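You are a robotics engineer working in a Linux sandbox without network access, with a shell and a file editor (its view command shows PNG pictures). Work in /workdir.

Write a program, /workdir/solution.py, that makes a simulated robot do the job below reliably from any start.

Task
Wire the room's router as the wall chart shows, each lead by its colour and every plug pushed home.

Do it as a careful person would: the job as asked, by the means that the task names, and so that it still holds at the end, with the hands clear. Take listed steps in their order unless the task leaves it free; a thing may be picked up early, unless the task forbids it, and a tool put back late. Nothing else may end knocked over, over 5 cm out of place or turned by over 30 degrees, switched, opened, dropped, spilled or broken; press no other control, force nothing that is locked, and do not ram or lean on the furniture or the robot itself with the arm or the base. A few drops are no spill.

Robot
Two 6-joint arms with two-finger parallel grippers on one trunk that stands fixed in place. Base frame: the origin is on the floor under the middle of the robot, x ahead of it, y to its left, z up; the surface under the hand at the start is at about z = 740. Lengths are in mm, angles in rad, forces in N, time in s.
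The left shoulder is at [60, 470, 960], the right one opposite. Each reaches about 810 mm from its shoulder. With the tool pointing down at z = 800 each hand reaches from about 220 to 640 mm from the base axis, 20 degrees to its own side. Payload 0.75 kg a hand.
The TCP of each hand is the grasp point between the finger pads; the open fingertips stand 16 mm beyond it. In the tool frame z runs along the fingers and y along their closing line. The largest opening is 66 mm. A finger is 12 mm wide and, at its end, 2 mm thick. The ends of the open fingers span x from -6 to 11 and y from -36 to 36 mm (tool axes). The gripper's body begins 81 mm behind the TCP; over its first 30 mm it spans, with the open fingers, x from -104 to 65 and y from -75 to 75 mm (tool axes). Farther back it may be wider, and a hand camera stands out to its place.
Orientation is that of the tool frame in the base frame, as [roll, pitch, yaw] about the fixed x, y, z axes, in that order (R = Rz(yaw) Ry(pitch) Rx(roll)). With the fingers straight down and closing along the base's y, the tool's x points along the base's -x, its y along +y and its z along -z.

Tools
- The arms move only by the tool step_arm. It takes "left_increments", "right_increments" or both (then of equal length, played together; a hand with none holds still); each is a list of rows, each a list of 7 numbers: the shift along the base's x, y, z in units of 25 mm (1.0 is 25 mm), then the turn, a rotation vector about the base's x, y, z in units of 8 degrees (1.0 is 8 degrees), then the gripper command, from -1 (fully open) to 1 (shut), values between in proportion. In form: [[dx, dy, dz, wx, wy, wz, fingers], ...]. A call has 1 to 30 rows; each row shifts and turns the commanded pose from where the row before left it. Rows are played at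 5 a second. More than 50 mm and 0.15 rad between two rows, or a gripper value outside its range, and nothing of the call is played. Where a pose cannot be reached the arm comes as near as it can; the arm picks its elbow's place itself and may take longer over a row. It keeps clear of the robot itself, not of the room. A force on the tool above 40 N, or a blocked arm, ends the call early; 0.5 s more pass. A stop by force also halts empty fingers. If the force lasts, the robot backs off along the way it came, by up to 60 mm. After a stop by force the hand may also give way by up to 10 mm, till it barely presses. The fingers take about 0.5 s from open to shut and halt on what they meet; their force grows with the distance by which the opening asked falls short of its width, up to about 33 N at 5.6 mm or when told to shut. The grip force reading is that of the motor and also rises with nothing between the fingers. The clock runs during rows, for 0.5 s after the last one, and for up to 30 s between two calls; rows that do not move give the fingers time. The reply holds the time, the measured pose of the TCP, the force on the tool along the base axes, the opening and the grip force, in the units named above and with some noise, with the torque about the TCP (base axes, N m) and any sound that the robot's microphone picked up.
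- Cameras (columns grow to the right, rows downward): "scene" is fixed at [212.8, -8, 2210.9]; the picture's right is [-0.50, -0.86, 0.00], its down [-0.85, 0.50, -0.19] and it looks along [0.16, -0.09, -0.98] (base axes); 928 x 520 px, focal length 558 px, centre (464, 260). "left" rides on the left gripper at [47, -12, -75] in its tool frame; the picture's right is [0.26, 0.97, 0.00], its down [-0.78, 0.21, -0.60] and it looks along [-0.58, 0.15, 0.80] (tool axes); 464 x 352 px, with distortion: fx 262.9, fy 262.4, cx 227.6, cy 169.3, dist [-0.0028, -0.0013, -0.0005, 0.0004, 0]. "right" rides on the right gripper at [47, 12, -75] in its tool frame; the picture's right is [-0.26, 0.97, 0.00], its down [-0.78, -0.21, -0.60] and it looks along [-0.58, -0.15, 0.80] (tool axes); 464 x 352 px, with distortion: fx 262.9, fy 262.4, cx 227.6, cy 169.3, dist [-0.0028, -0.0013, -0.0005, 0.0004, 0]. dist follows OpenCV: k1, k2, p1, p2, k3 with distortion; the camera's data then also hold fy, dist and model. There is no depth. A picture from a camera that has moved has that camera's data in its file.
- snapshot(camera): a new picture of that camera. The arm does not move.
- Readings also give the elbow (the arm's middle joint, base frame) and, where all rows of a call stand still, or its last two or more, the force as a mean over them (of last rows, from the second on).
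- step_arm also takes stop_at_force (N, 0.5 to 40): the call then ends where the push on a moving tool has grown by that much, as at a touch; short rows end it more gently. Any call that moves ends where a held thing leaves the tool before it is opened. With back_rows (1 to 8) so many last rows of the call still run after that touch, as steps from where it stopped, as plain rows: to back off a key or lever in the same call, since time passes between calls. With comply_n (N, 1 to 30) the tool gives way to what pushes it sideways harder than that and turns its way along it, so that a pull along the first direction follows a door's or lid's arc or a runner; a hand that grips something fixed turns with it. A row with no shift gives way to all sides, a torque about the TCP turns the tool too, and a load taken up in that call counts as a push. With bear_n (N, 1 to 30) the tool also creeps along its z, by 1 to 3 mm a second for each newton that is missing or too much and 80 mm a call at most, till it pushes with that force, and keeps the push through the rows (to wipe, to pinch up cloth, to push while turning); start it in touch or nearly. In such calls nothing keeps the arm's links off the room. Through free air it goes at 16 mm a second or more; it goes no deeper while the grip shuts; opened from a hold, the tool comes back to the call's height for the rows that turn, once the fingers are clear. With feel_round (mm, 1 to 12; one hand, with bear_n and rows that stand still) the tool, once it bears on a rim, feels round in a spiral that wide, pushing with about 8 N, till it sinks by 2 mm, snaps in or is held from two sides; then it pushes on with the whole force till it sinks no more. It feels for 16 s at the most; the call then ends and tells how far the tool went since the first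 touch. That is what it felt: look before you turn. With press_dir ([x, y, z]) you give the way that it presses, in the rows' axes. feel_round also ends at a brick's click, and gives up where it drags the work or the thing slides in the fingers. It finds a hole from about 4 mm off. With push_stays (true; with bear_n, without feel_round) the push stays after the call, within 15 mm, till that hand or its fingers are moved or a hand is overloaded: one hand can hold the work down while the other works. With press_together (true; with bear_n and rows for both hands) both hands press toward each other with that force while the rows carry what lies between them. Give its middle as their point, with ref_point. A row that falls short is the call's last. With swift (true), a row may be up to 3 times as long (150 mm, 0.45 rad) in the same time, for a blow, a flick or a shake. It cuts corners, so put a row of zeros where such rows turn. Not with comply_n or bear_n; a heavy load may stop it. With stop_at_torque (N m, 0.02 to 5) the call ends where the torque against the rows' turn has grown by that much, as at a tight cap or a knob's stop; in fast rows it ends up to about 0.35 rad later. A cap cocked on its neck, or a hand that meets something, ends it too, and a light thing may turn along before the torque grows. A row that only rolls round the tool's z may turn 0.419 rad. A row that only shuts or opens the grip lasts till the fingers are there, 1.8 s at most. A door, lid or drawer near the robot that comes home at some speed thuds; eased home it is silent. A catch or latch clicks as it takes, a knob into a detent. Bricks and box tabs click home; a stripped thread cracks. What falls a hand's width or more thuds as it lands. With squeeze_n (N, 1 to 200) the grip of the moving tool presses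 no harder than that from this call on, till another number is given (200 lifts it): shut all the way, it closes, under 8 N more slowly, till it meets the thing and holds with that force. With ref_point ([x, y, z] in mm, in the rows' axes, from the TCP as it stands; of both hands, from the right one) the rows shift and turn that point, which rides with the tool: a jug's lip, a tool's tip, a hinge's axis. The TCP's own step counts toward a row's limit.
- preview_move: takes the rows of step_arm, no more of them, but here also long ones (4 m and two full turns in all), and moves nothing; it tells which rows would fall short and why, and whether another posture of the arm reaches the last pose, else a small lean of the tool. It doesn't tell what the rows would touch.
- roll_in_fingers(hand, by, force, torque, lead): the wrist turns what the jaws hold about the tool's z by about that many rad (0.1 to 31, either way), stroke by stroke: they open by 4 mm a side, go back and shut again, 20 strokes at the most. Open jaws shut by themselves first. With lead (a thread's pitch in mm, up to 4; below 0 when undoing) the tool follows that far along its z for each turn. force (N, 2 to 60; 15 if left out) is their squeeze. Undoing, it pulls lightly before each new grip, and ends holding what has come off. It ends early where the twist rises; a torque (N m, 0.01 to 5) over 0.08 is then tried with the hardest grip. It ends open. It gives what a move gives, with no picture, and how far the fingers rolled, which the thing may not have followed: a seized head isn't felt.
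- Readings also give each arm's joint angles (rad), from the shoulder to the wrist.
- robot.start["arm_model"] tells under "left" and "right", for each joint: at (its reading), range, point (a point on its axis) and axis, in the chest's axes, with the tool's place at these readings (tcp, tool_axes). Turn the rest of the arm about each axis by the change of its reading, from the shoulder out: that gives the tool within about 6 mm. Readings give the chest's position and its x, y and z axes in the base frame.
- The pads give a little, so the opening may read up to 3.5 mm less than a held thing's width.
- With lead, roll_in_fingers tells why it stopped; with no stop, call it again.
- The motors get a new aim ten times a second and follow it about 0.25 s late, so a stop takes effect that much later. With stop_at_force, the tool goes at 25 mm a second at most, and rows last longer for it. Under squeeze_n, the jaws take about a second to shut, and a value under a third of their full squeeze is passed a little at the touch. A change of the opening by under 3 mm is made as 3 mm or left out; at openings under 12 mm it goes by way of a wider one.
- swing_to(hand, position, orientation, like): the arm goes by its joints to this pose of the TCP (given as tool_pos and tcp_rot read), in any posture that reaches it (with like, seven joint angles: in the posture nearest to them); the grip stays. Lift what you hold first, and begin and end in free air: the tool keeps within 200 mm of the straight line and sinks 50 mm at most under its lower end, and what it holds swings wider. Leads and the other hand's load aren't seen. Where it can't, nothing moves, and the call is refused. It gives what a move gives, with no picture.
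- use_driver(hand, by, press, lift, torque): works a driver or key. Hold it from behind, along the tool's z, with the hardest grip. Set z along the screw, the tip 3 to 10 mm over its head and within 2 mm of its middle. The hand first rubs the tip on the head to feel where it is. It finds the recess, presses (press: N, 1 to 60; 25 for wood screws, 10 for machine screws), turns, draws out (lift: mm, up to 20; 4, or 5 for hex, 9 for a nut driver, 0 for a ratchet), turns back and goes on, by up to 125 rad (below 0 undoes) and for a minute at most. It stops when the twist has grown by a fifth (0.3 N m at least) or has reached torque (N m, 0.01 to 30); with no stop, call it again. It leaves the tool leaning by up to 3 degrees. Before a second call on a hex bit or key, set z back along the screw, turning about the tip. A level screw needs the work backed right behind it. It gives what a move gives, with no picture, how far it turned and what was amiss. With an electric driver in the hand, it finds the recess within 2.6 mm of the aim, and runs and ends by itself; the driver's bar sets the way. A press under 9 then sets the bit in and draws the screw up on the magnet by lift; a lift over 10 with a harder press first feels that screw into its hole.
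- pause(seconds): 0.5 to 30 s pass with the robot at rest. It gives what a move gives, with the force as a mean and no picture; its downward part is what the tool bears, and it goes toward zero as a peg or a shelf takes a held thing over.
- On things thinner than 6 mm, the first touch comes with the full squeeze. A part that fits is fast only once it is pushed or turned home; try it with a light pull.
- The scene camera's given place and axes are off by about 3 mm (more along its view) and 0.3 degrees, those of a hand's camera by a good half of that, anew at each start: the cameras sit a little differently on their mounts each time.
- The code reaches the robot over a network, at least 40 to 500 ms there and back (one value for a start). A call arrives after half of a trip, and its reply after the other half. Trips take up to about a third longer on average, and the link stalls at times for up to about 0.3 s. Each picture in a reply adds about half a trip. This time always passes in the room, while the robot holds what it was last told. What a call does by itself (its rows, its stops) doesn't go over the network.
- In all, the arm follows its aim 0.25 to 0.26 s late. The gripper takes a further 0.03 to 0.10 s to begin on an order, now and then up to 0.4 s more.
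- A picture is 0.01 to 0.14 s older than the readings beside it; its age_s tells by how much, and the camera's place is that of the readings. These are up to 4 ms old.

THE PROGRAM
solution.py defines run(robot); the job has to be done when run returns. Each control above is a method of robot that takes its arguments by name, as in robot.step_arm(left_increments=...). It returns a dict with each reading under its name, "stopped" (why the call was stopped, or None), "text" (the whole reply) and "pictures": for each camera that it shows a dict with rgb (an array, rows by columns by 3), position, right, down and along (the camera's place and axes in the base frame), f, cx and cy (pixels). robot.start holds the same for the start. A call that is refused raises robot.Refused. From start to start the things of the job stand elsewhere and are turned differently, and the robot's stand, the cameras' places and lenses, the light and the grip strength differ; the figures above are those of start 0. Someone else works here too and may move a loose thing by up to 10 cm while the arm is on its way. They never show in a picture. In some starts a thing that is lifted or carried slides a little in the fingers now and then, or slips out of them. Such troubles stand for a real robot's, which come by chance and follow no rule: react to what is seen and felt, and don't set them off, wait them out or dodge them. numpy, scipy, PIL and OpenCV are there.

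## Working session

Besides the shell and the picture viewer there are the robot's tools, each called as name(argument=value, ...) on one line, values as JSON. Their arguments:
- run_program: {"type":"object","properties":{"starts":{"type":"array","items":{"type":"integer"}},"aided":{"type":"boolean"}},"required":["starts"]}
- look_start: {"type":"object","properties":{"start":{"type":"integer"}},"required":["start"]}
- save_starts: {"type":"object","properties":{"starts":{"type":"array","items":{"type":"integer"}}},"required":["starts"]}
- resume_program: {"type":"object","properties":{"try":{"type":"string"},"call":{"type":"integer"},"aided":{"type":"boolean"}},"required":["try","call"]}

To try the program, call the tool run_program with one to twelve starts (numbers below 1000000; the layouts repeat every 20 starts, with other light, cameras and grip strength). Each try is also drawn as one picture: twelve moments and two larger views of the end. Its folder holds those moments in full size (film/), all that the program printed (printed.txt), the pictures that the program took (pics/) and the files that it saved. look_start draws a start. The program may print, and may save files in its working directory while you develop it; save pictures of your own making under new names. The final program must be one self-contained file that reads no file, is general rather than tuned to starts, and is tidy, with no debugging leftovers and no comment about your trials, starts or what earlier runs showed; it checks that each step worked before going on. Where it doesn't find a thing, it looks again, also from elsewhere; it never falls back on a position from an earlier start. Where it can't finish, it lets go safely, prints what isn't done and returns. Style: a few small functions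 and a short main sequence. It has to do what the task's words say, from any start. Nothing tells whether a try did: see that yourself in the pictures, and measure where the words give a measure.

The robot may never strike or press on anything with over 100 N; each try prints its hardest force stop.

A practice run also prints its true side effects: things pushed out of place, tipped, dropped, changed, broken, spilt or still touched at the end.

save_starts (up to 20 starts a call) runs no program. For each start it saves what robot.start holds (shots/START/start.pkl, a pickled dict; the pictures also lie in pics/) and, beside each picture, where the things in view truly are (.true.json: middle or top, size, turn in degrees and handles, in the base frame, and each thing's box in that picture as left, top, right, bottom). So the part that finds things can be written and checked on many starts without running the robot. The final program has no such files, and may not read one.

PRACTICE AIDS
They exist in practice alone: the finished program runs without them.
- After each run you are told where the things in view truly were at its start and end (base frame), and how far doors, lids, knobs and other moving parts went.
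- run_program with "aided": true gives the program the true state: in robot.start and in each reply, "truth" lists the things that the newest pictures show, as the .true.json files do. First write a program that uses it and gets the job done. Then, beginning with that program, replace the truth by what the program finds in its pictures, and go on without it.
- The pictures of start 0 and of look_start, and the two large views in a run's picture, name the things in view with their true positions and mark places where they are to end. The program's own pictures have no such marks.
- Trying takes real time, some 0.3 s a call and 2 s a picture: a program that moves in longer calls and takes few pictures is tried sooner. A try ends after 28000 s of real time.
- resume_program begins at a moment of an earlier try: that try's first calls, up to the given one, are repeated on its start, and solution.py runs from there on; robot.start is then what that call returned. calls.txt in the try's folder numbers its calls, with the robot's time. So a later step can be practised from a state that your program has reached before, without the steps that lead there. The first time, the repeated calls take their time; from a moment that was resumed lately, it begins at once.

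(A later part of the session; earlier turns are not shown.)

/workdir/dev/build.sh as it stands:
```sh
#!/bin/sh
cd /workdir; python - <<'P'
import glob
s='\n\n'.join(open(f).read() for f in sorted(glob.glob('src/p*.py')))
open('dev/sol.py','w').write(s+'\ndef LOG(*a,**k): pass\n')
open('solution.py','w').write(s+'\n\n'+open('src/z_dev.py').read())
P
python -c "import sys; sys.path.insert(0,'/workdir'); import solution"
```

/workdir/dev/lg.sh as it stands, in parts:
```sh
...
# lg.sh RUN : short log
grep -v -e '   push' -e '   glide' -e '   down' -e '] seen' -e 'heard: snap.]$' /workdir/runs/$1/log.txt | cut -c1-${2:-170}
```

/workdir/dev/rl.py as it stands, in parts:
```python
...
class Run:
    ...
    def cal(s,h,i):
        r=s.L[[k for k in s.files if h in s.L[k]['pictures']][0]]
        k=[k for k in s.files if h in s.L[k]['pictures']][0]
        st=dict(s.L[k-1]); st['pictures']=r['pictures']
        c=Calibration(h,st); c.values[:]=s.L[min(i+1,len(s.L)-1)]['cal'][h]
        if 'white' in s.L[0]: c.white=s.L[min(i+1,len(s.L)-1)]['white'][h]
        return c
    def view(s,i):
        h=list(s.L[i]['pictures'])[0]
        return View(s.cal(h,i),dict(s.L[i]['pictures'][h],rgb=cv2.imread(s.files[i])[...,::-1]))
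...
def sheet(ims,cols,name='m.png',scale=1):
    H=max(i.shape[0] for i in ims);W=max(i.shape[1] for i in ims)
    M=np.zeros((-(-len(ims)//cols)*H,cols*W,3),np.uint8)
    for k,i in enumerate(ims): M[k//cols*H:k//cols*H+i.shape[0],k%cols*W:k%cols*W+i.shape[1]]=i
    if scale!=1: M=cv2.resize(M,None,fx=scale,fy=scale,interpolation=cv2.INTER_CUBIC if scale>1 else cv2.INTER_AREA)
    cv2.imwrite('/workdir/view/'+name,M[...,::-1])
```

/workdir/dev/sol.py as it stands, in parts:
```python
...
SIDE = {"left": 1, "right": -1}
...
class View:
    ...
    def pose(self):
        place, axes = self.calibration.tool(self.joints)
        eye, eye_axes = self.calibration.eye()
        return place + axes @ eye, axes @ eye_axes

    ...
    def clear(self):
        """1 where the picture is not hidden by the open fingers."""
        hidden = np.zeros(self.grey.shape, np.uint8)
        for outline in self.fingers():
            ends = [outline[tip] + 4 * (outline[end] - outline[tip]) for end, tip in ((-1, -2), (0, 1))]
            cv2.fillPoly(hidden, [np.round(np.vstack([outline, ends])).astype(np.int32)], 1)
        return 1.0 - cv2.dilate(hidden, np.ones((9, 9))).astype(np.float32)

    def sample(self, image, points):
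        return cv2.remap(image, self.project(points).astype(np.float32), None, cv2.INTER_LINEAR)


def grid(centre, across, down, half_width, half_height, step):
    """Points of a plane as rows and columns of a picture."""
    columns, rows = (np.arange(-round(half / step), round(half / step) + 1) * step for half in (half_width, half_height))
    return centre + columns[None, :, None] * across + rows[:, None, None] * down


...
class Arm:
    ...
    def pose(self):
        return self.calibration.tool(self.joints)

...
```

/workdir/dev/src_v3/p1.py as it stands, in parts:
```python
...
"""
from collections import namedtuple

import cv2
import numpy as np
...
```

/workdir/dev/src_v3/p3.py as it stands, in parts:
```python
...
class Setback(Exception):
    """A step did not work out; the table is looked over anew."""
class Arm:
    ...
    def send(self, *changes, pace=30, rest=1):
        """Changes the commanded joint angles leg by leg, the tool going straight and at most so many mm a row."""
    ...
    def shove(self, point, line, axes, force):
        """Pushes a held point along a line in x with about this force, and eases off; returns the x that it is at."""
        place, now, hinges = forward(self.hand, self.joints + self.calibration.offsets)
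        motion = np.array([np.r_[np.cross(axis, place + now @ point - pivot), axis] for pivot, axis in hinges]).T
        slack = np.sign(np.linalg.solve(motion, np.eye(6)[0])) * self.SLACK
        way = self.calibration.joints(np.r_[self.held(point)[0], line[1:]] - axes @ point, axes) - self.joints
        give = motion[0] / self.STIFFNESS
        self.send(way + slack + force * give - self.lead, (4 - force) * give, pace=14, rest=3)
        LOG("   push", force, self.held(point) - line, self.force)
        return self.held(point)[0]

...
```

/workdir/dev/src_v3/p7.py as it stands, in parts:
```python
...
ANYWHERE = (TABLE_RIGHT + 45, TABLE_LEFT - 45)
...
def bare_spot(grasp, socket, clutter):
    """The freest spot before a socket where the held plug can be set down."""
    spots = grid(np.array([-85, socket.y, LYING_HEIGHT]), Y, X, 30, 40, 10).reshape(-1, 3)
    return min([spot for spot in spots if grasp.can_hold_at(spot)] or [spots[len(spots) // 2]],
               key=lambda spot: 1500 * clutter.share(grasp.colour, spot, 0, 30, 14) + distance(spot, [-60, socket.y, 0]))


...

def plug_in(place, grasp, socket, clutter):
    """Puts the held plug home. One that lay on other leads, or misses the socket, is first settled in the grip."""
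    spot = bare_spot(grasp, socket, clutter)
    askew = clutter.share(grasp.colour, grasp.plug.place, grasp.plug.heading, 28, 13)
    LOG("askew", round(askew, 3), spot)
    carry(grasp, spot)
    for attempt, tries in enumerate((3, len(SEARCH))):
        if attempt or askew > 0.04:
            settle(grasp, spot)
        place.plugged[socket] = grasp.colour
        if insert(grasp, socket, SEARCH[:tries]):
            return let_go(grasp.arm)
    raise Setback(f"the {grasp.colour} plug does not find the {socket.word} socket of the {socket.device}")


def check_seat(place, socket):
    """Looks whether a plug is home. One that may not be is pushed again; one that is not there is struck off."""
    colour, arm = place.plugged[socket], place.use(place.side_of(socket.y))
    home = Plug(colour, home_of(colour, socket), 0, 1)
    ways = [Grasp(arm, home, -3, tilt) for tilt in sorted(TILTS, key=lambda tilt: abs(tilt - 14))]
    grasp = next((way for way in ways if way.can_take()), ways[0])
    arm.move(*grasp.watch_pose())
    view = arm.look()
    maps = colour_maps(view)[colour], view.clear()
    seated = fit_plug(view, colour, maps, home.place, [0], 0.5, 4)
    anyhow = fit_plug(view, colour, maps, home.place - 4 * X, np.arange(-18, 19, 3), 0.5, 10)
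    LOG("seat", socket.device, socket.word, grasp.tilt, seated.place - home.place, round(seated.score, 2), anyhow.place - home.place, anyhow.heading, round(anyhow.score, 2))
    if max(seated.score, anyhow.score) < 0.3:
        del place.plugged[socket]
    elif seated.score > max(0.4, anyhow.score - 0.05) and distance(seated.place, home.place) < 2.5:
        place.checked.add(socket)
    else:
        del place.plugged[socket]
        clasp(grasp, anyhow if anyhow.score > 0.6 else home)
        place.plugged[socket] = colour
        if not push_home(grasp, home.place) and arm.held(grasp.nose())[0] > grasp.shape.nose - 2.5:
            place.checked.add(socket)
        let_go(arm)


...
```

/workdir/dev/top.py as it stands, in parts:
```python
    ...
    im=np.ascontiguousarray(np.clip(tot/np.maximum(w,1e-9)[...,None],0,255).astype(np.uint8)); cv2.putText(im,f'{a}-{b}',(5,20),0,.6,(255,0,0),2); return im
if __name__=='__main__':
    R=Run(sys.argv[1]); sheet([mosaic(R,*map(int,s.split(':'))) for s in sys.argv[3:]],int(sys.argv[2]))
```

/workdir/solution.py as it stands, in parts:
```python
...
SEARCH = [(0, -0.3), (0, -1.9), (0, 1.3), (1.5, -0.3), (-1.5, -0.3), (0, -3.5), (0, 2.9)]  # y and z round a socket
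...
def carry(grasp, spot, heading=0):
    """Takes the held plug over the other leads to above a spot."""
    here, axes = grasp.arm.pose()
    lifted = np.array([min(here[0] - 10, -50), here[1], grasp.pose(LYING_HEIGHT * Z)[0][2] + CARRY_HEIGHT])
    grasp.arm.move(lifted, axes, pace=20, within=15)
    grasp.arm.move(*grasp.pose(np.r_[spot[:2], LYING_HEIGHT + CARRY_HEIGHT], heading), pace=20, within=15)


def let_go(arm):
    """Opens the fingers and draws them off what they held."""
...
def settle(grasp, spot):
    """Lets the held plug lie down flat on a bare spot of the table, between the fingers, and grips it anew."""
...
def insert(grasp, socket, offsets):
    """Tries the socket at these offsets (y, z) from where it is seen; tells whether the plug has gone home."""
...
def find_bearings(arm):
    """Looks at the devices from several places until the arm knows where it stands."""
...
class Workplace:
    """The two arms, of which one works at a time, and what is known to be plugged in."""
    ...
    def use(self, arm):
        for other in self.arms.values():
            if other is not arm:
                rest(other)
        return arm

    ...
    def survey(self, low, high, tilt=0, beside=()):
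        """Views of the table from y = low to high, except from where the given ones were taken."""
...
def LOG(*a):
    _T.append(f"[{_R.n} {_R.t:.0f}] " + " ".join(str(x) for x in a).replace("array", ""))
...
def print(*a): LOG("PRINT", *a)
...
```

View /workdir/view/m.png

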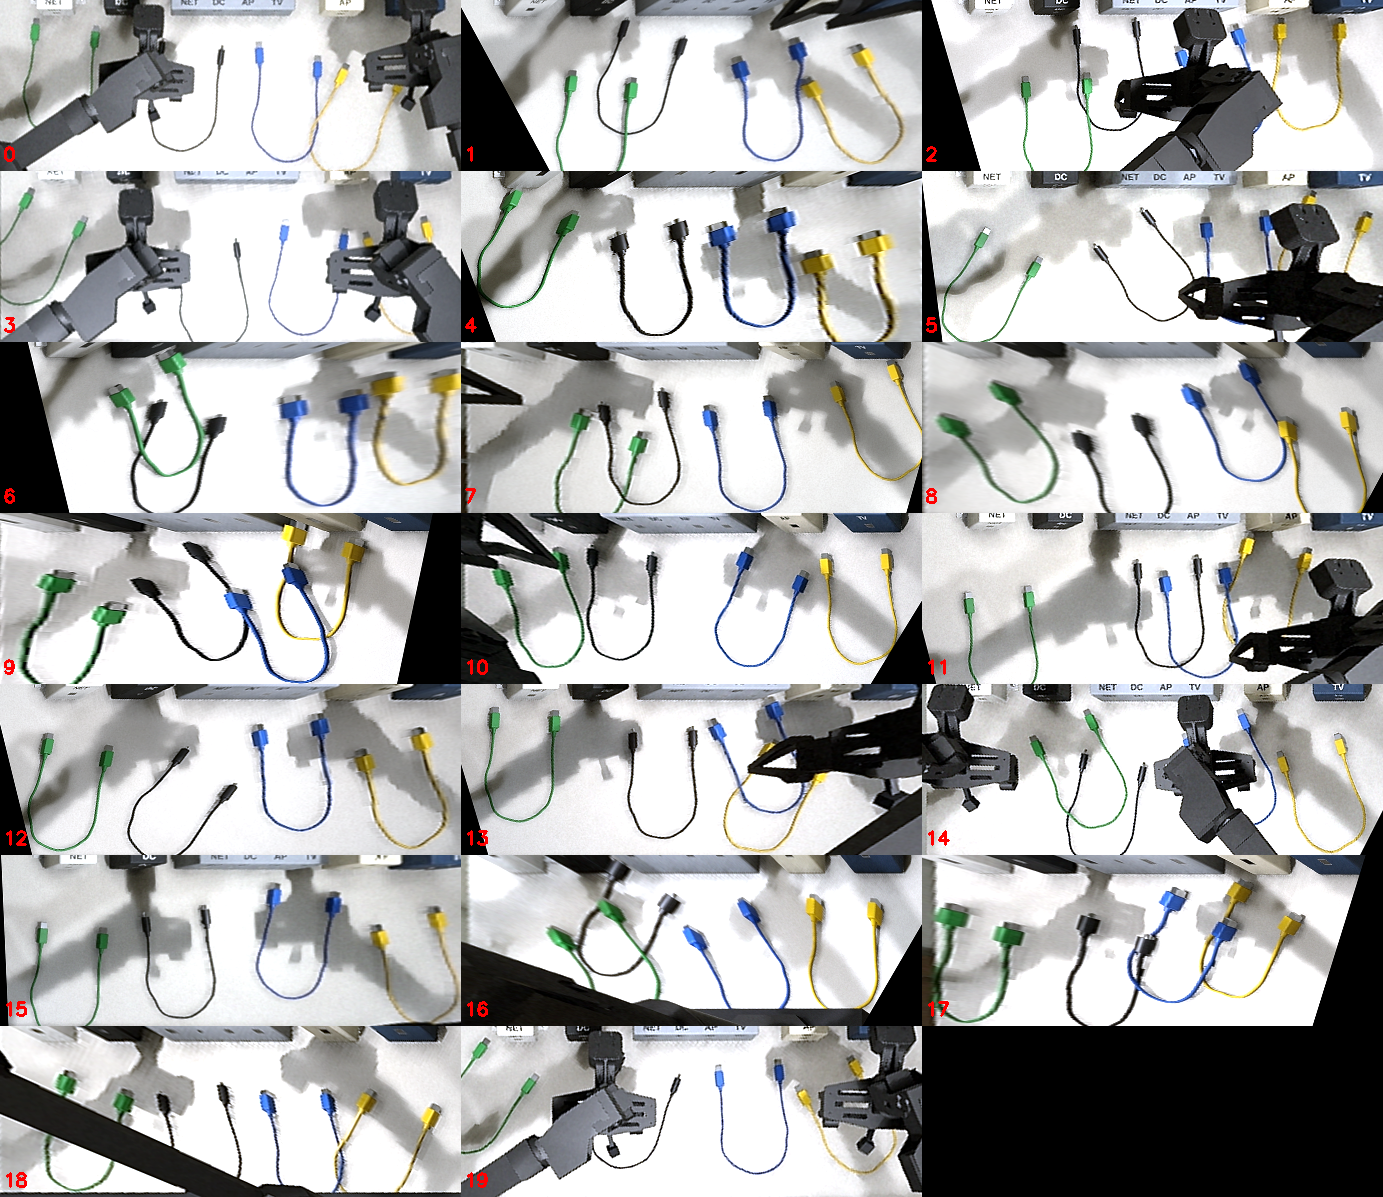

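```bash
cd /workdir
python - <<'P'
p=open('src/p3.py').read()
p=p.replace('''        self.send(way + slack + force * give - self.lead, (4 - force) * give, pace=14, rest=3)
''','''        with suppress(Setback):  # a firm push may count as a blocked arm
            self.send(way + slack + force * give - self.lead, (4 - force) * give, pace=14, rest=3)
''')
open('src/p3.py','w').write(p)
p=open('src/p1.py').read()
p=p.replace("from collections import namedtuple\n","from collections import namedtuple\nfrom contextlib import suppress\n")
open('src/p1.py','w').write(p)
p=open('src/p7.py').read()
a=p.index('def plug_in'); b=p.index('def check_seat')
p=p[:a]+'''def plug_in(place, grasp, socket, clutter):
    """Puts the held plug home. It tips in the grip when it is carried, so it is first settled before the socket."""
    spot = bare_spot(grasp, socket, clutter)
    carry(grasp, spot)
    for tries in (3, len(SEARCH)):
        settle(grasp, spot)
        place.plugged[socket] = grasp.colour
        if insert(grasp, socket, SEARCH[:tries]):
            return let_go(grasp.arm)
    raise Setback(f"the {grasp.colour} plug does not find the {socket.word} socket of the {socket.device}")


'''+p[b:]
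open('src/p7.py','w').write(p)
P
sh dev/build.sh
cat >> solution.py <<'E'
def _run(robot):
    place = Workplace(robot)
    for arm in place.arms.values():
        if not find_bearings(place.use(arm)): return print("not found")
        LOG(arm.hand, arm.calibration.origin, np.degrees(arm.calibration.offsets), arm.calibration.mount_shift)
    LOG("S0"); place.survey(*ANYWHERE)
    LOG("S1"); place.survey(*ANYWHERE, -15)
    LOG("S2")
E
```

```text
(no output)
```

run_program(starts=[20,21,22,26,27,29,31,33,34,36,37,38], aided=true)

```text
start 20: the program ran to its end; ended at 82 s after 55 calls; force stops 0; side effects: none; picture: runs/016_start20/film.png
truly, at the start (base frame, mm): blue lead middle [309.0, -274.0, 744.0]; blue plug middle [446.0, -223.0, 747.0], turned -88.0 degrees; blue plug middle [419.0, -339.0, 747.0], turned -92.0 degrees; black lead middle [329.0, -70.0, 743.0]; black plug middle [457.0, -27.0, 747.0], turned -98.0 degrees; black plug middle [441.0, -146.0, 747.0], turned -98.0 degrees; green lead middle [362.0, 180.0, 743.0]; green plug middle [492.0, 225.0, 747.0], turned -97.0 degrees; green plug middle [478.0, 106.0, 747.0], turned -97.0 degrees; yellow lead middle [282.0, -398.0, 744.0]; yellow plug middle [405.0, -388.0, 747.0], turned -116.0 degrees; yellow plug middle [388.0, -503.0, 747.0], turned -115.0 degrees
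truly, at the end (base frame, mm): blue lead middle [309.0, -274.0, 744.0]; blue plug middle [446.0, -223.0, 747.0], turned -88.0 degrees; blue plug middle [419.0, -339.0, 747.0], turned -92.0 degrees; black lead middle [329.0, -70.0, 743.0]; black plug middle [457.0, -27.0, 747.0], turned -98.0 degrees; black plug middle [441.0, -146.0, 747.0], turned -98.0 degrees; green lead middle [362.0, 180.0, 743.0]; green plug middle [492.0, 225.0, 747.0], turned -97.0 degrees; green plug middle [478.0, 106.0, 747.0], turned -97.0 degrees; yellow lead middle [282.0, -398.0, 744.0]; yellow plug middle [405.0, -388.0, 747.0], turned -116.0 degrees; yellow plug middle [388.0, -503.0, 747.0], turned -115.0 degrees
snaps 0 pokes 0 plans 0 prints 0 exc 0 calls 55

start 21: the program ran to its end; ended at 84 s after 55 calls; force stops 0; side effects: none; picture: runs/016_start21/film.png
truly, at the start (base frame, mm): blue lead middle [313.0, -125.0, 743.0]; blue plug middle [417.0, -50.0, 747.0], turned -72.0 degrees; blue plug middle [453.0, -164.0, 747.0], turned -72.0 degrees; black lead middle [363.0, 163.0, 743.0]; black plug middle [497.0, 182.0, 747.0], turned -108.0 degrees; black plug middle [460.0, 68.0, 747.0], turned -108.0 degrees; green lead middle [259.0, 244.0, 744.0]; green plug middle [389.0, 287.0, 747.0], turned -97.0 degrees; green plug middle [375.0, 168.0, 747.0], turned -99.0 degrees; yellow lead middle [304.0, -308.0, 743.0]; yellow plug middle [378.0, -192.0, 747.0], turned -58.0 degrees; yellow plug middle [441.0, -293.0, 747.0], turned -58.0 degrees
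truly, at the end (base frame, mm): blue lead middle [313.0, -125.0, 743.0]; blue plug middle [417.0, -50.0, 747.0], turned -72.0 degrees; blue plug middle [453.0, -164.0, 747.0], turned -72.0 degrees; black lead middle [363.0, 163.0, 743.0]; black plug middle [497.0, 182.0, 747.0], turned -108.0 degrees; black plug middle [460.0, 68.0, 747.0], turned -108.0 degrees; green lead middle [259.0, 244.0, 744.0]; green plug middle [389.0, 287.0, 747.0], turned -97.0 degrees; green plug middle [375.0, 168.0, 747.0], turned -99.0 degrees; yellow lead middle [304.0, -308.0, 743.0]; yellow plug middle [378.0, -192.0, 747.0], turned -58.0 degrees; yellow plug middle [441.0, -293.0, 747.0], turned -58.0 degrees; remote control middle [195.0, -758.0, 749.0], turned 90.0 degrees
snaps 0 pokes 0 plans 0 prints 0 exc 0 calls 55

start 22: the program ran to its end; ended at 67 s after 53 calls; force stops 0; side effects: none; picture: runs/016_start22/film.png
truly, at the start (base frame, mm): blue lead middle [343.0, -210.0, 743.0]; blue plug middle [438.0, -111.0, 747.0], turned -70.0 degrees; blue plug middle [480.0, -223.0, 747.0], turned -70.0 degrees; black lead middle [367.0, 26.0, 743.0]; black plug middle [480.0, 100.0, 747.0], turned -86.0 degrees; black plug middle [495.0, -20.0, 747.0], turned -83.0 degrees; green lead middle [256.0, 135.0, 743.0]; green plug middle [376.0, 203.0, 747.0], turned -87.0 degrees; green plug middle [383.0, 80.0, 747.0], turned -89.0 degrees; yellow lead middle [367.0, -366.0, 743.0]; yellow plug middle [490.0, -306.0, 747.0], turned -90.0 degrees; yellow plug middle [490.0, -426.0, 747.0], turned -90.0 degrees
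truly, at the end (base frame, mm): blue lead middle [343.0, -210.0, 743.0]; blue plug middle [438.0, -111.0, 747.0], turned -70.0 degrees; blue plug middle [480.0, -223.0, 747.0], turned -70.0 degrees; black lead middle [367.0, 26.0, 743.0]; black plug middle [480.0, 100.0, 747.0], turned -86.0 degrees; black plug middle [495.0, -20.0, 747.0], turned -83.0 degrees; green lead middle [256.0, 135.0, 743.0]; green plug middle [376.0, 203.0, 747.0], turned -87.0 degrees; green plug middle [383.0, 80.0, 747.0], turned -89.0 degrees; yellow lead middle [367.0, -366.0, 743.0]; yellow plug middle [490.0, -306.0, 747.0], turned -90.0 degrees; yellow plug middle [490.0, -426.0, 747.0], turned -90.0 degrees
snaps 0 pokes 0 plans 0 prints 0 exc 0 calls 53

start 26: the program ran to its end; ended at 81 s after 56 calls; force stops 0; side effects: none; picture: runs/016_start26/film.png
truly, at the start (base frame, mm): blue lead middle [305.0, -139.0, 743.0]; blue plug middle [422.0, -67.0, 747.0], turned -84.0 degrees; blue plug middle [434.0, -186.0, 747.0], turned -84.0 degrees; black lead middle [283.0, 174.0, 743.0]; black plug middle [416.0, 202.0, 747.0], turned -104.0 degrees; black plug middle [387.0, 86.0, 747.0], turned -104.0 degrees; green lead middle [368.0, 167.0, 744.0]; green plug middle [443.0, 273.0, 747.0], turned -55.0 degrees; green plug middle [511.0, 175.0, 747.0], turned -55.0 degrees; yellow lead middle [349.0, -318.0, 743.0]; yellow plug middle [469.0, -252.0, 747.0], turned -87.0 degrees; yellow plug middle [475.0, -372.0, 747.0], turned -87.0 degrees
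truly, at the end (base frame, mm): blue lead middle [305.0, -139.0, 743.0]; blue plug middle [422.0, -67.0, 747.0], turned -84.0 degrees; blue plug middle [434.0, -186.0, 747.0], turned -84.0 degrees; black lead middle [283.0, 174.0, 743.0]; black plug middle [416.0, 202.0, 747.0], turned -104.0 degrees; black plug middle [387.0, 86.0, 747.0], turned -104.0 degrees; green lead middle [368.0, 167.0, 744.0]; green plug middle [443.0, 273.0, 747.0], turned -55.0 degrees; green plug middle [511.0, 175.0, 747.0], turned -55.0 degrees; yellow lead middle [349.0, -318.0, 743.0]; yellow plug middle [469.0, -252.0, 747.0], turned -87.0 degrees; yellow plug middle [475.0, -372.0, 747.0], turned -87.0 degrees
snaps 0 pokes 0 plans 0 prints 0 exc 0 calls 56

start 27: the program ran to its end; ended at 82 s after 52 calls; force stops 0; side effects: none; picture: runs/016_start27/film.png
truly, at the start (base frame, mm): blue lead middle [295.0, -171.0, 743.0]; blue plug middle [407.0, -92.0, 747.0], turned -81.0 degrees; blue plug middle [426.0, -210.0, 747.0], turned -81.0 degrees; black lead middle [311.0, 43.0, 744.0]; black plug middle [418.0, 119.0, 747.0], turned -84.0 degrees; black plug middle [444.0, 1.0, 747.0], turned -83.0 degrees; green lead middle [266.0, 156.0, 743.0]; green plug middle [403.0, 167.0, 747.0], turned -112.0 degrees; green plug middle [356.0, 52.0, 747.0], turned -111.0 degrees; yellow lead middle [359.0, -446.0, 743.0]; yellow plug middle [454.0, -347.0, 747.0], turned -70.0 degrees; yellow plug middle [495.0, -459.0, 747.0], turned -70.0 degrees
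truly, at the end (base frame, mm): blue lead middle [295.0, -171.0, 743.0]; blue plug middle [407.0, -92.0, 747.0], turned -81.0 degrees; blue plug middle [426.0, -210.0, 747.0], turned -81.0 degrees; black lead middle [311.0, 43.0, 744.0]; black plug middle [418.0, 119.0, 747.0], turned -84.0 degrees; green lead middle [266.0, 156.0, 743.0]; green plug middle [356.0, 52.0, 747.0], turned -111.0 degrees; yellow lead middle [359.0, -446.0, 743.0]; yellow plug middle [454.0, -347.0, 747.0], turned -70.0 degrees; yellow plug middle [495.0, -459.0, 747.0], turned -70.0 degrees
snaps 0 pokes 0 plans 0 prints 0 exc 0 calls 52

start 29: the program ran to its end; ended at 67 s after 53 calls; force stops 0; side effects: none; picture: runs/016_start29/film.png
truly, at the start (base frame, mm): blue lead middle [295.0, -191.0, 744.0]; blue plug middle [384.0, -87.0, 747.0], turned -66.0 degrees; blue plug middle [433.0, -197.0, 747.0], turned -67.0 degrees; black lead middle [345.0, -24.0, 743.0]; black plug middle [411.0, 92.0, 747.0], turned -54.0 degrees; black plug middle [481.0, -5.0, 747.0], turned -54.0 degrees; green lead middle [285.0, 279.0, 743.0]; green plug middle [421.0, 265.0, 747.0], turned -121.0 degrees; green plug middle [359.0, 163.0, 747.0], turned -121.0 degrees; yellow lead middle [380.0, -219.0, 743.0]; yellow plug middle [515.0, -196.0, 747.0], turned -106.0 degrees; yellow plug middle [481.0, -312.0, 747.0], turned -106.0 degrees
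truly, at the end (base frame, mm): blue lead middle [295.0, -191.0, 744.0]; blue plug middle [384.0, -87.0, 747.0], turned -66.0 degrees; blue plug middle [433.0, -197.0, 747.0], turned -67.0 degrees; black lead middle [345.0, -24.0, 743.0]; black plug middle [411.0, 92.0, 747.0], turned -54.0 degrees; black plug middle [481.0, -5.0, 747.0], turned -54.0 degrees; green lead middle [285.0, 279.0, 743.0]; green plug middle [421.0, 265.0, 747.0], turned -121.0 degrees; green plug middle [359.0, 163.0, 747.0], turned -121.0 degrees; yellow lead middle [380.0, -219.0, 743.0]; yellow plug middle [515.0, -196.0, 747.0], turned -106.0 degrees; yellow plug middle [481.0, -312.0, 747.0], turned -106.0 degrees
snaps 0 pokes 0 plans 0 prints 0 exc 0 calls 53

start 31: the program ran to its end; ended at 71 s after 55 calls; force stops 0; side effects: none; picture: runs/016_start31/film.png
truly, at the start (base frame, mm): blue lead middle [304.0, -58.0, 744.0]; blue plug middle [418.0, 21.0, 747.0], turned -81.0 degrees; blue plug middle [435.0, -98.0, 747.0], turned -81.0 degrees; black lead middle [325.0, 7.0, 744.0]; black plug middle [442.0, 76.0, 747.0], turned -85.0 degrees; black plug middle [452.0, -44.0, 747.0], turned -85.0 degrees; green lead middle [256.0, 339.0, 743.0]; green plug middle [372.0, 412.0, 747.0], turned -84.0 degrees; green plug middle [385.0, 293.0, 747.0], turned -84.0 degrees; yellow lead middle [360.0, -168.0, 743.0]; yellow plug middle [494.0, -140.0, 747.0], turned -105.0 degrees; yellow plug middle [465.0, -257.0, 747.0], turned -105.0 degrees
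truly, at the end (base frame, mm): blue lead middle [304.0, -58.0, 744.0]; blue plug middle [418.0, 21.0, 747.0], turned -81.0 degrees; blue plug middle [435.0, -98.0, 747.0], turned -81.0 degrees; black lead middle [325.0, 7.0, 744.0]; black plug middle [442.0, 76.0, 747.0], turned -85.0 degrees; black plug middle [452.0, -44.0, 747.0], turned -85.0 degrees; green lead middle [256.0, 339.0, 743.0]; green plug middle [372.0, 412.0, 747.0], turned -84.0 degrees; green plug middle [385.0, 293.0, 747.0], turned -84.0 degrees; yellow lead middle [360.0, -168.0, 743.0]; yellow plug middle [494.0, -140.0, 747.0], turned -105.0 degrees; yellow plug middle [465.0, -257.0, 747.0], turned -105.0 degrees; remote control middle [195.0, -758.0, 749.0], turned 90.0 degrees
snaps 0 pokes 0 plans 0 prints 0 exc 0 calls 55

start 33: the program ran to its end; ended at 78 s after 53 calls; force stops 0; side effects: none; picture: runs/016_start33/film.png
truly, at the start (base frame, mm): blue lead middle [371.0, -211.0, 744.0]; blue plug middle [462.0, -102.0, 747.0], turned -62.0 degrees; blue plug middle [505.0, -215.0, 747.0], turned -66.0 degrees; black lead middle [323.0, 1.0, 743.0]; black plug middle [442.0, 66.0, 747.0], turned -88.0 degrees; black plug middle [447.0, -54.0, 747.0], turned -88.0 degrees; green lead middle [356.0, 289.0, 743.0]; green plug middle [483.0, 342.0, 747.0], turned -93.0 degrees; green plug middle [476.0, 222.0, 747.0], turned -93.0 degrees; yellow lead middle [292.0, -195.0, 743.0]; yellow plug middle [423.0, -204.0, 747.0], turned -123.0 degrees; yellow plug middle [377.0, -307.0, 747.0], turned -116.0 degrees
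truly, at the end (base frame, mm): blue lead middle [371.0, -211.0, 744.0]; blue plug middle [462.0, -102.0, 747.0], turned -62.0 degrees; blue plug middle [505.0, -215.0, 747.0], turned -66.0 degrees; black lead middle [323.0, 1.0, 743.0]; black plug middle [442.0, 66.0, 747.0], turned -88.0 degrees; black plug middle [447.0, -54.0, 747.0], turned -88.0 degrees; green lead middle [356.0, 289.0, 743.0]; green plug middle [483.0, 342.0, 747.0], turned -93.0 degrees; green plug middle [476.0, 222.0, 747.0], turned -93.0 degrees; yellow lead middle [292.0, -195.0, 743.0]; yellow plug middle [423.0, -204.0, 747.0], turned -123.0 degrees; yellow plug middle [377.0, -307.0, 747.0], turned -116.0 degrees
snaps 0 pokes 0 plans 0 prints 0 exc 0 calls 53

start 34: the program ran to its end; ended at 86 s after 55 calls; force stops 0; side effects: none; picture: runs/016_start34/film.png
truly, at the start (base frame, mm): blue lead middle [347.0, -228.0, 743.0]; blue plug middle [437.0, -123.0, 747.0], turned -67.0 degrees; blue plug middle [484.0, -234.0, 747.0], turned -67.0 degrees; black lead middle [273.0, 56.0, 743.0]; black plug middle [404.0, 88.0, 747.0], turned -102.0 degrees; black plug middle [379.0, -29.0, 747.0], turned -102.0 degrees; green lead middle [346.0, 73.0, 744.0]; green plug middle [431.0, 180.0, 747.0], turned -65.0 degrees; green plug middle [484.0, 72.0, 747.0], turned -64.0 degrees; yellow lead middle [298.0, -405.0, 743.0]; yellow plug middle [399.0, -312.0, 747.0], turned -73.0 degrees; yellow plug middle [434.0, -426.0, 747.0], turned -73.0 degrees
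truly, at the end (base frame, mm): blue lead middle [347.0, -228.0, 743.0]; blue plug middle [437.0, -123.0, 747.0], turned -67.0 degrees; blue plug middle [484.0, -234.0, 747.0], turned -67.0 degrees; black lead middle [273.0, 56.0, 743.0]; black plug middle [404.0, 88.0, 747.0], turned -102.0 degrees; black plug middle [379.0, -29.0, 747.0], turned -102.0 degrees; green lead middle [346.0, 73.0, 744.0]; green plug middle [431.0, 180.0, 747.0], turned -65.0 degrees; green plug middle [484.0, 72.0, 747.0], turned -64.0 degrees; yellow lead middle [298.0, -405.0, 743.0]; yellow plug middle [399.0, -312.0, 747.0], turned -73.0 degrees; yellow plug middle [434.0, -426.0, 747.0], turned -73.0 degrees
snaps 0 pokes 0 plans 0 prints 0 exc 0 calls 55

start 36: the program ran to its end; ended at 72 s after 55 calls; force stops 0; side effects: none; picture: runs/016_start36/film.png
truly, at the start (base frame, mm): blue lead middle [304.0, -274.0, 743.0]; blue plug middle [388.0, -165.0, 747.0], turned -63.0 degrees; blue plug middle [442.0, -272.0, 747.0], turned -63.0 degrees; black lead middle [390.0, 6.0, 743.0]; black plug middle [524.0, -14.0, 747.0], turned -124.0 degrees; black plug middle [457.0, -114.0, 747.0], turned -126.0 degrees; green lead middle [309.0, -16.0, 744.0]; green plug middle [387.0, 99.0, 747.0], turned -58.0 degrees; green plug middle [442.0, -1.0, 747.0], turned -58.0 degrees; yellow lead middle [320.0, -454.0, 743.0]; yellow plug middle [447.0, -403.0, 747.0], turned -94.0 degrees; yellow plug middle [438.0, -523.0, 747.0], turned -94.0 degrees
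truly, at the end (base frame, mm): blue lead middle [304.0, -274.0, 743.0]; blue plug middle [388.0, -165.0, 747.0], turned -63.0 degrees; blue plug middle [442.0, -272.0, 747.0], turned -63.0 degrees; black lead middle [390.0, 6.0, 743.0]; black plug middle [524.0, -14.0, 747.0], turned -124.0 degrees; black plug middle [457.0, -114.0, 747.0], turned -126.0 degrees; green lead middle [309.0, -16.0, 744.0]; green plug middle [387.0, 99.0, 747.0], turned -58.0 degrees; yellow lead middle [320.0, -454.0, 743.0]; yellow plug middle [447.0, -403.0, 747.0], turned -94.0 degrees; yellow plug middle [438.0, -523.0, 747.0], turned -94.0 degrees
snaps 0 pokes 0 plans 0 prints 0 exc 0 calls 55

start 37: the program ran to its end; ended at 82 s after 53 calls; force stops 0; side effects: none; picture: runs/016_start37/film.png
truly, at the start (base frame, mm): blue lead middle [336.0, -28.0, 745.0]; blue plug middle [468.0, -42.0, 747.0], turned -120.0 degrees; blue plug middle [408.0, -146.0, 747.0], turned -120.0 degrees; black lead middle [285.0, 114.0, 743.0]; black plug middle [420.0, 127.0, 747.0], turned -110.0 degrees; black plug middle [378.0, 15.0, 747.0], turned -110.0 degrees; green lead middle [299.0, 380.0, 743.0]; green plug middle [435.0, 399.0, 747.0], turned -108.0 degrees; green plug middle [398.0, 285.0, 747.0], turned -108.0 degrees; yellow lead middle [350.0, -157.0, 743.0]; yellow plug middle [486.0, -176.0, 747.0], turned -124.0 degrees; yellow plug middle [420.0, -276.0, 747.0], turned -124.0 degrees
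truly, at the end (base frame, mm): blue lead middle [336.0, -28.0, 745.0]; blue plug middle [468.0, -42.0, 747.0], turned -120.0 degrees; blue plug middle [408.0, -146.0, 747.0], turned -120.0 degrees; black lead middle [285.0, 114.0, 743.0]; black plug middle [420.0, 127.0, 747.0], turned -110.0 degrees; black plug middle [378.0, 15.0, 747.0], turned -110.0 degrees; green lead middle [299.0, 380.0, 743.0]; green plug middle [435.0, 399.0, 747.0], turned -108.0 degrees; green plug middle [398.0, 285.0, 747.0], turned -108.0 degrees; yellow lead middle [350.0, -157.0, 743.0]; yellow plug middle [486.0, -176.0, 747.0], turned -124.0 degrees; yellow plug middle [420.0, -276.0, 747.0], turned -124.0 degrees
snaps 0 pokes 0 plans 0 prints 0 exc 0 calls 53

start 38: the program ran to its end; ended at 71 s after 53 calls; force stops 0; side effects: none; picture: runs/016_start38/film.png
truly, at the start (base frame, mm): blue lead middle [278.0, -218.0, 744.0]; blue plug middle [399.0, -141.0, 747.0], turned -79.0 degrees; blue plug middle [401.0, -261.0, 747.0], turned -81.0 degrees; black lead middle [287.0, -14.0, 743.0]; black plug middle [398.0, 65.0, 747.0], turned -81.0 degrees; black plug middle [417.0, -54.0, 747.0], turned -81.0 degrees; green lead middle [302.0, 239.0, 743.0]; green plug middle [438.0, 258.0, 747.0], turned -108.0 degrees; green plug middle [401.0, 144.0, 747.0], turned -108.0 degrees; yellow lead middle [277.0, -348.0, 744.0]; yellow plug middle [402.0, -338.0, 747.0], turned -120.0 degrees; yellow plug middle [373.0, -465.0, 747.0], turned -117.0 degrees
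truly, at the end (base frame, mm): blue lead middle [278.0, -218.0, 744.0]; blue plug middle [399.0, -141.0, 747.0], turned -79.0 degrees; blue plug middle [401.0, -261.0, 747.0], turned -81.0 degrees; black lead middle [287.0, -14.0, 743.0]; black plug middle [398.0, 65.0, 747.0], turned -81.0 degrees; black plug middle [417.0, -54.0, 747.0], turned -81.0 degrees; green lead middle [302.0, 239.0, 743.0]; green plug middle [438.0, 258.0, 747.0], turned -108.0 degrees; green plug middle [401.0, 144.0, 747.0], turned -108.0 degrees; yellow lead middle [277.0, -348.0, 744.0]; yellow plug middle [402.0, -338.0, 747.0], turned -120.0 degrees; yellow plug middle [373.0, -465.0, 747.0], turned -117.0 degrees
snaps 0 pokes 0 plans 0 prints 0 exc 0 calls 53
```

```bash
cd /workdir && sh dev/build.sh; cat > dev/u0.py <<'E'
import sys,re; sys.path.insert(0,'dev')
from rl import *
STARTS=[20,21,22,26,27,29,31,33,34,36,37,38]
def load(n):
    R=Run(f'016_start{n}'); m=[int(re.match(r'\[(\d+)',l)[1]) for l in open(R.dir+'/log.txt') if re.search(r'\] S\d',l)]
    last=len(R.L)-1; cal={h:R.cal(h,last) for h in SIDE}
    out=[]
    for a,b in zip(m,m[1:]):
        vs=[]
        for i in R.files:
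            if a<=i<b:
                v=R.view(i); v.calibration.values[:]=cal[v.calibration.hand].values; vs.append(v)
        out.append(vs)
    return out
def mosaic(vs,G,p=12):
    tot=np.zeros(G.shape,np.float32); w=np.zeros(G.shape[:2],np.float32)
    for v in vs:
        m=v.sample(v.clear(),G); e=v.pose()[0]; m=(m>.99)/(np.linalg.norm(G-e,axis=2)/200)**p
        tot+=v.sample(v.rgb/v.calibration.white*190,G)*m[...,None]; w+=m
    return np.ascontiguousarray(np.clip(tot/np.maximum(w,1e-9)[...,None],0,255).astype(np.uint8))
if __name__=='__main__':
    G=grid(np.array([-150,10,3.0]),-Y,-X,450,190,1.0); ims=[]
    for n in map(int,sys.argv[1:]):
        im=mosaic(load(n)[1],G,40); cv2.putText(im,str(n),(5,20),0,.6,(255,0,0),2); ims.append(im)
    sheet(ims,2)
E
python dev/u0.py 20 21 22 26 27 29
```

```text
(no output)
```

View /workdir/view/m.png

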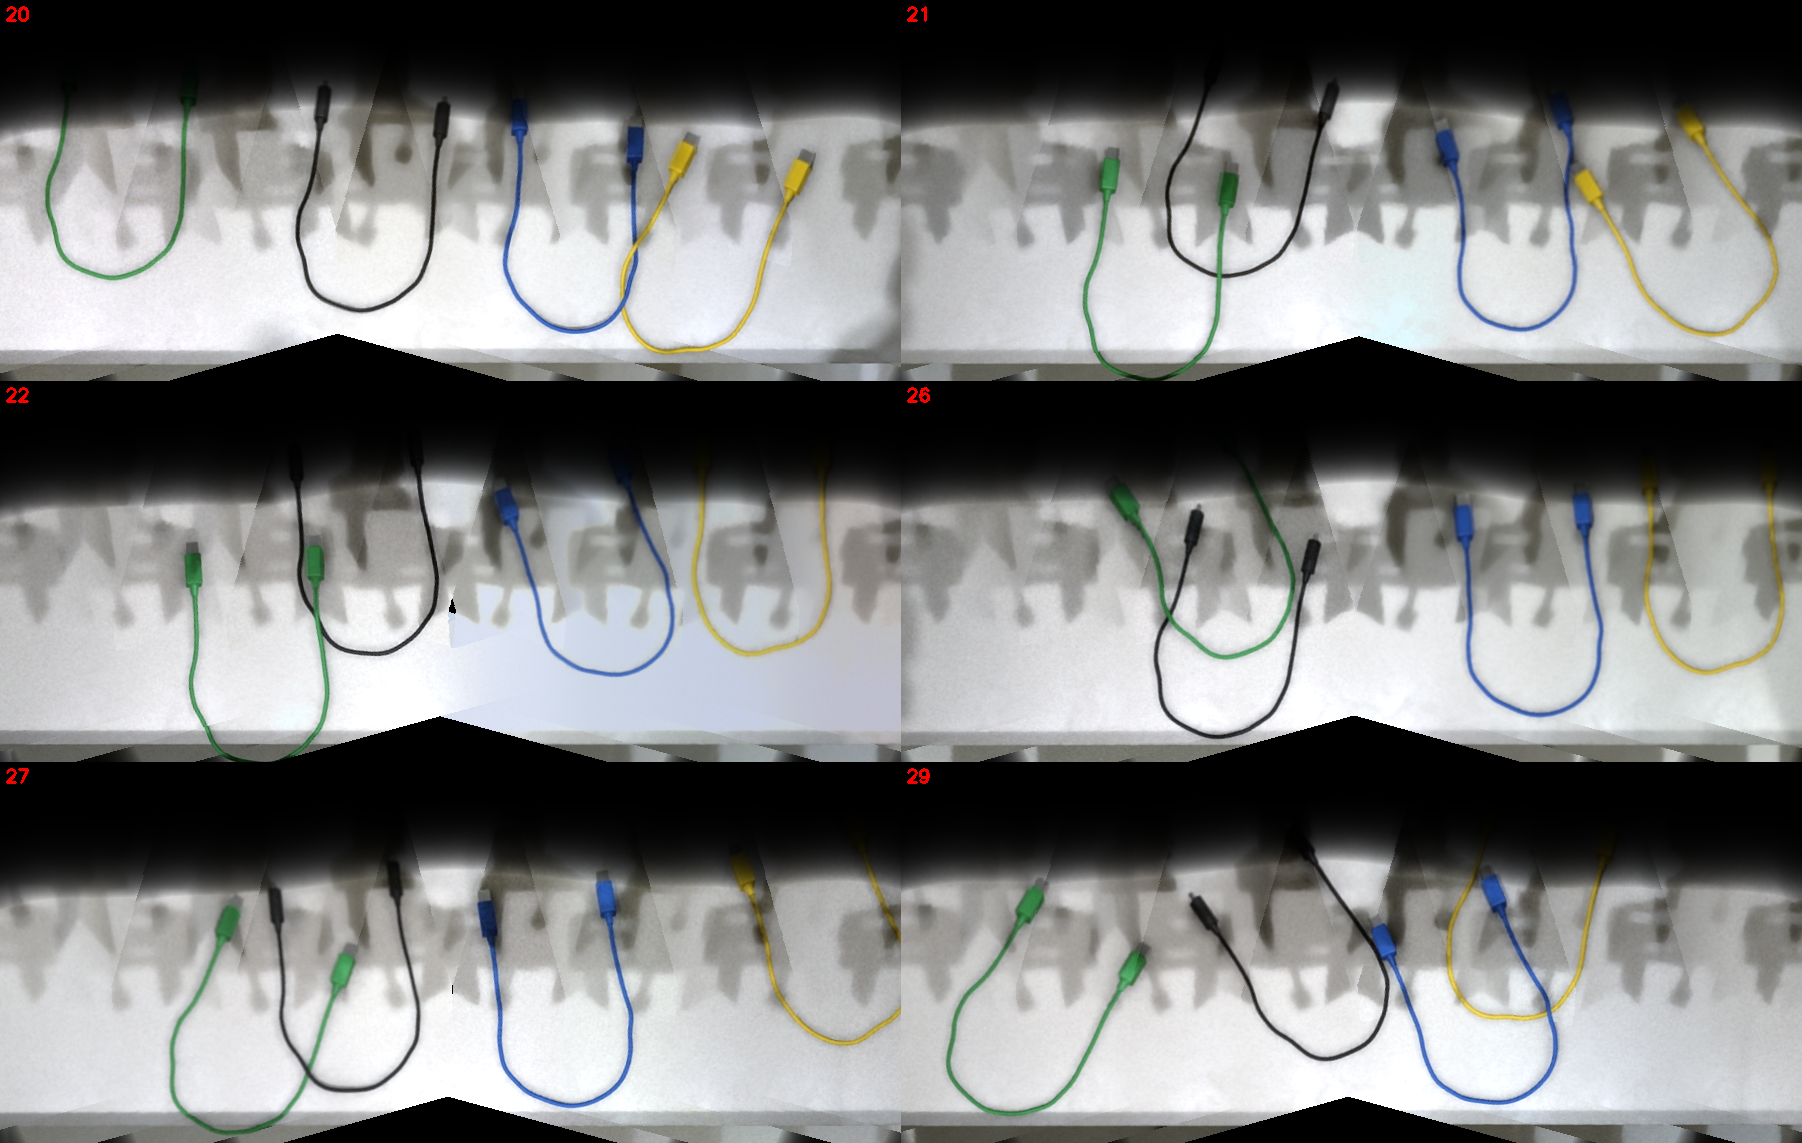

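```bash
cd /workdir && sed -i 's/np.maximum(w,1e-9)/np.maximum(w,1e-30)/' dev/u0.py && python dev/u0.py 31 33 34 36 37 38
```

```text
(no output)
```

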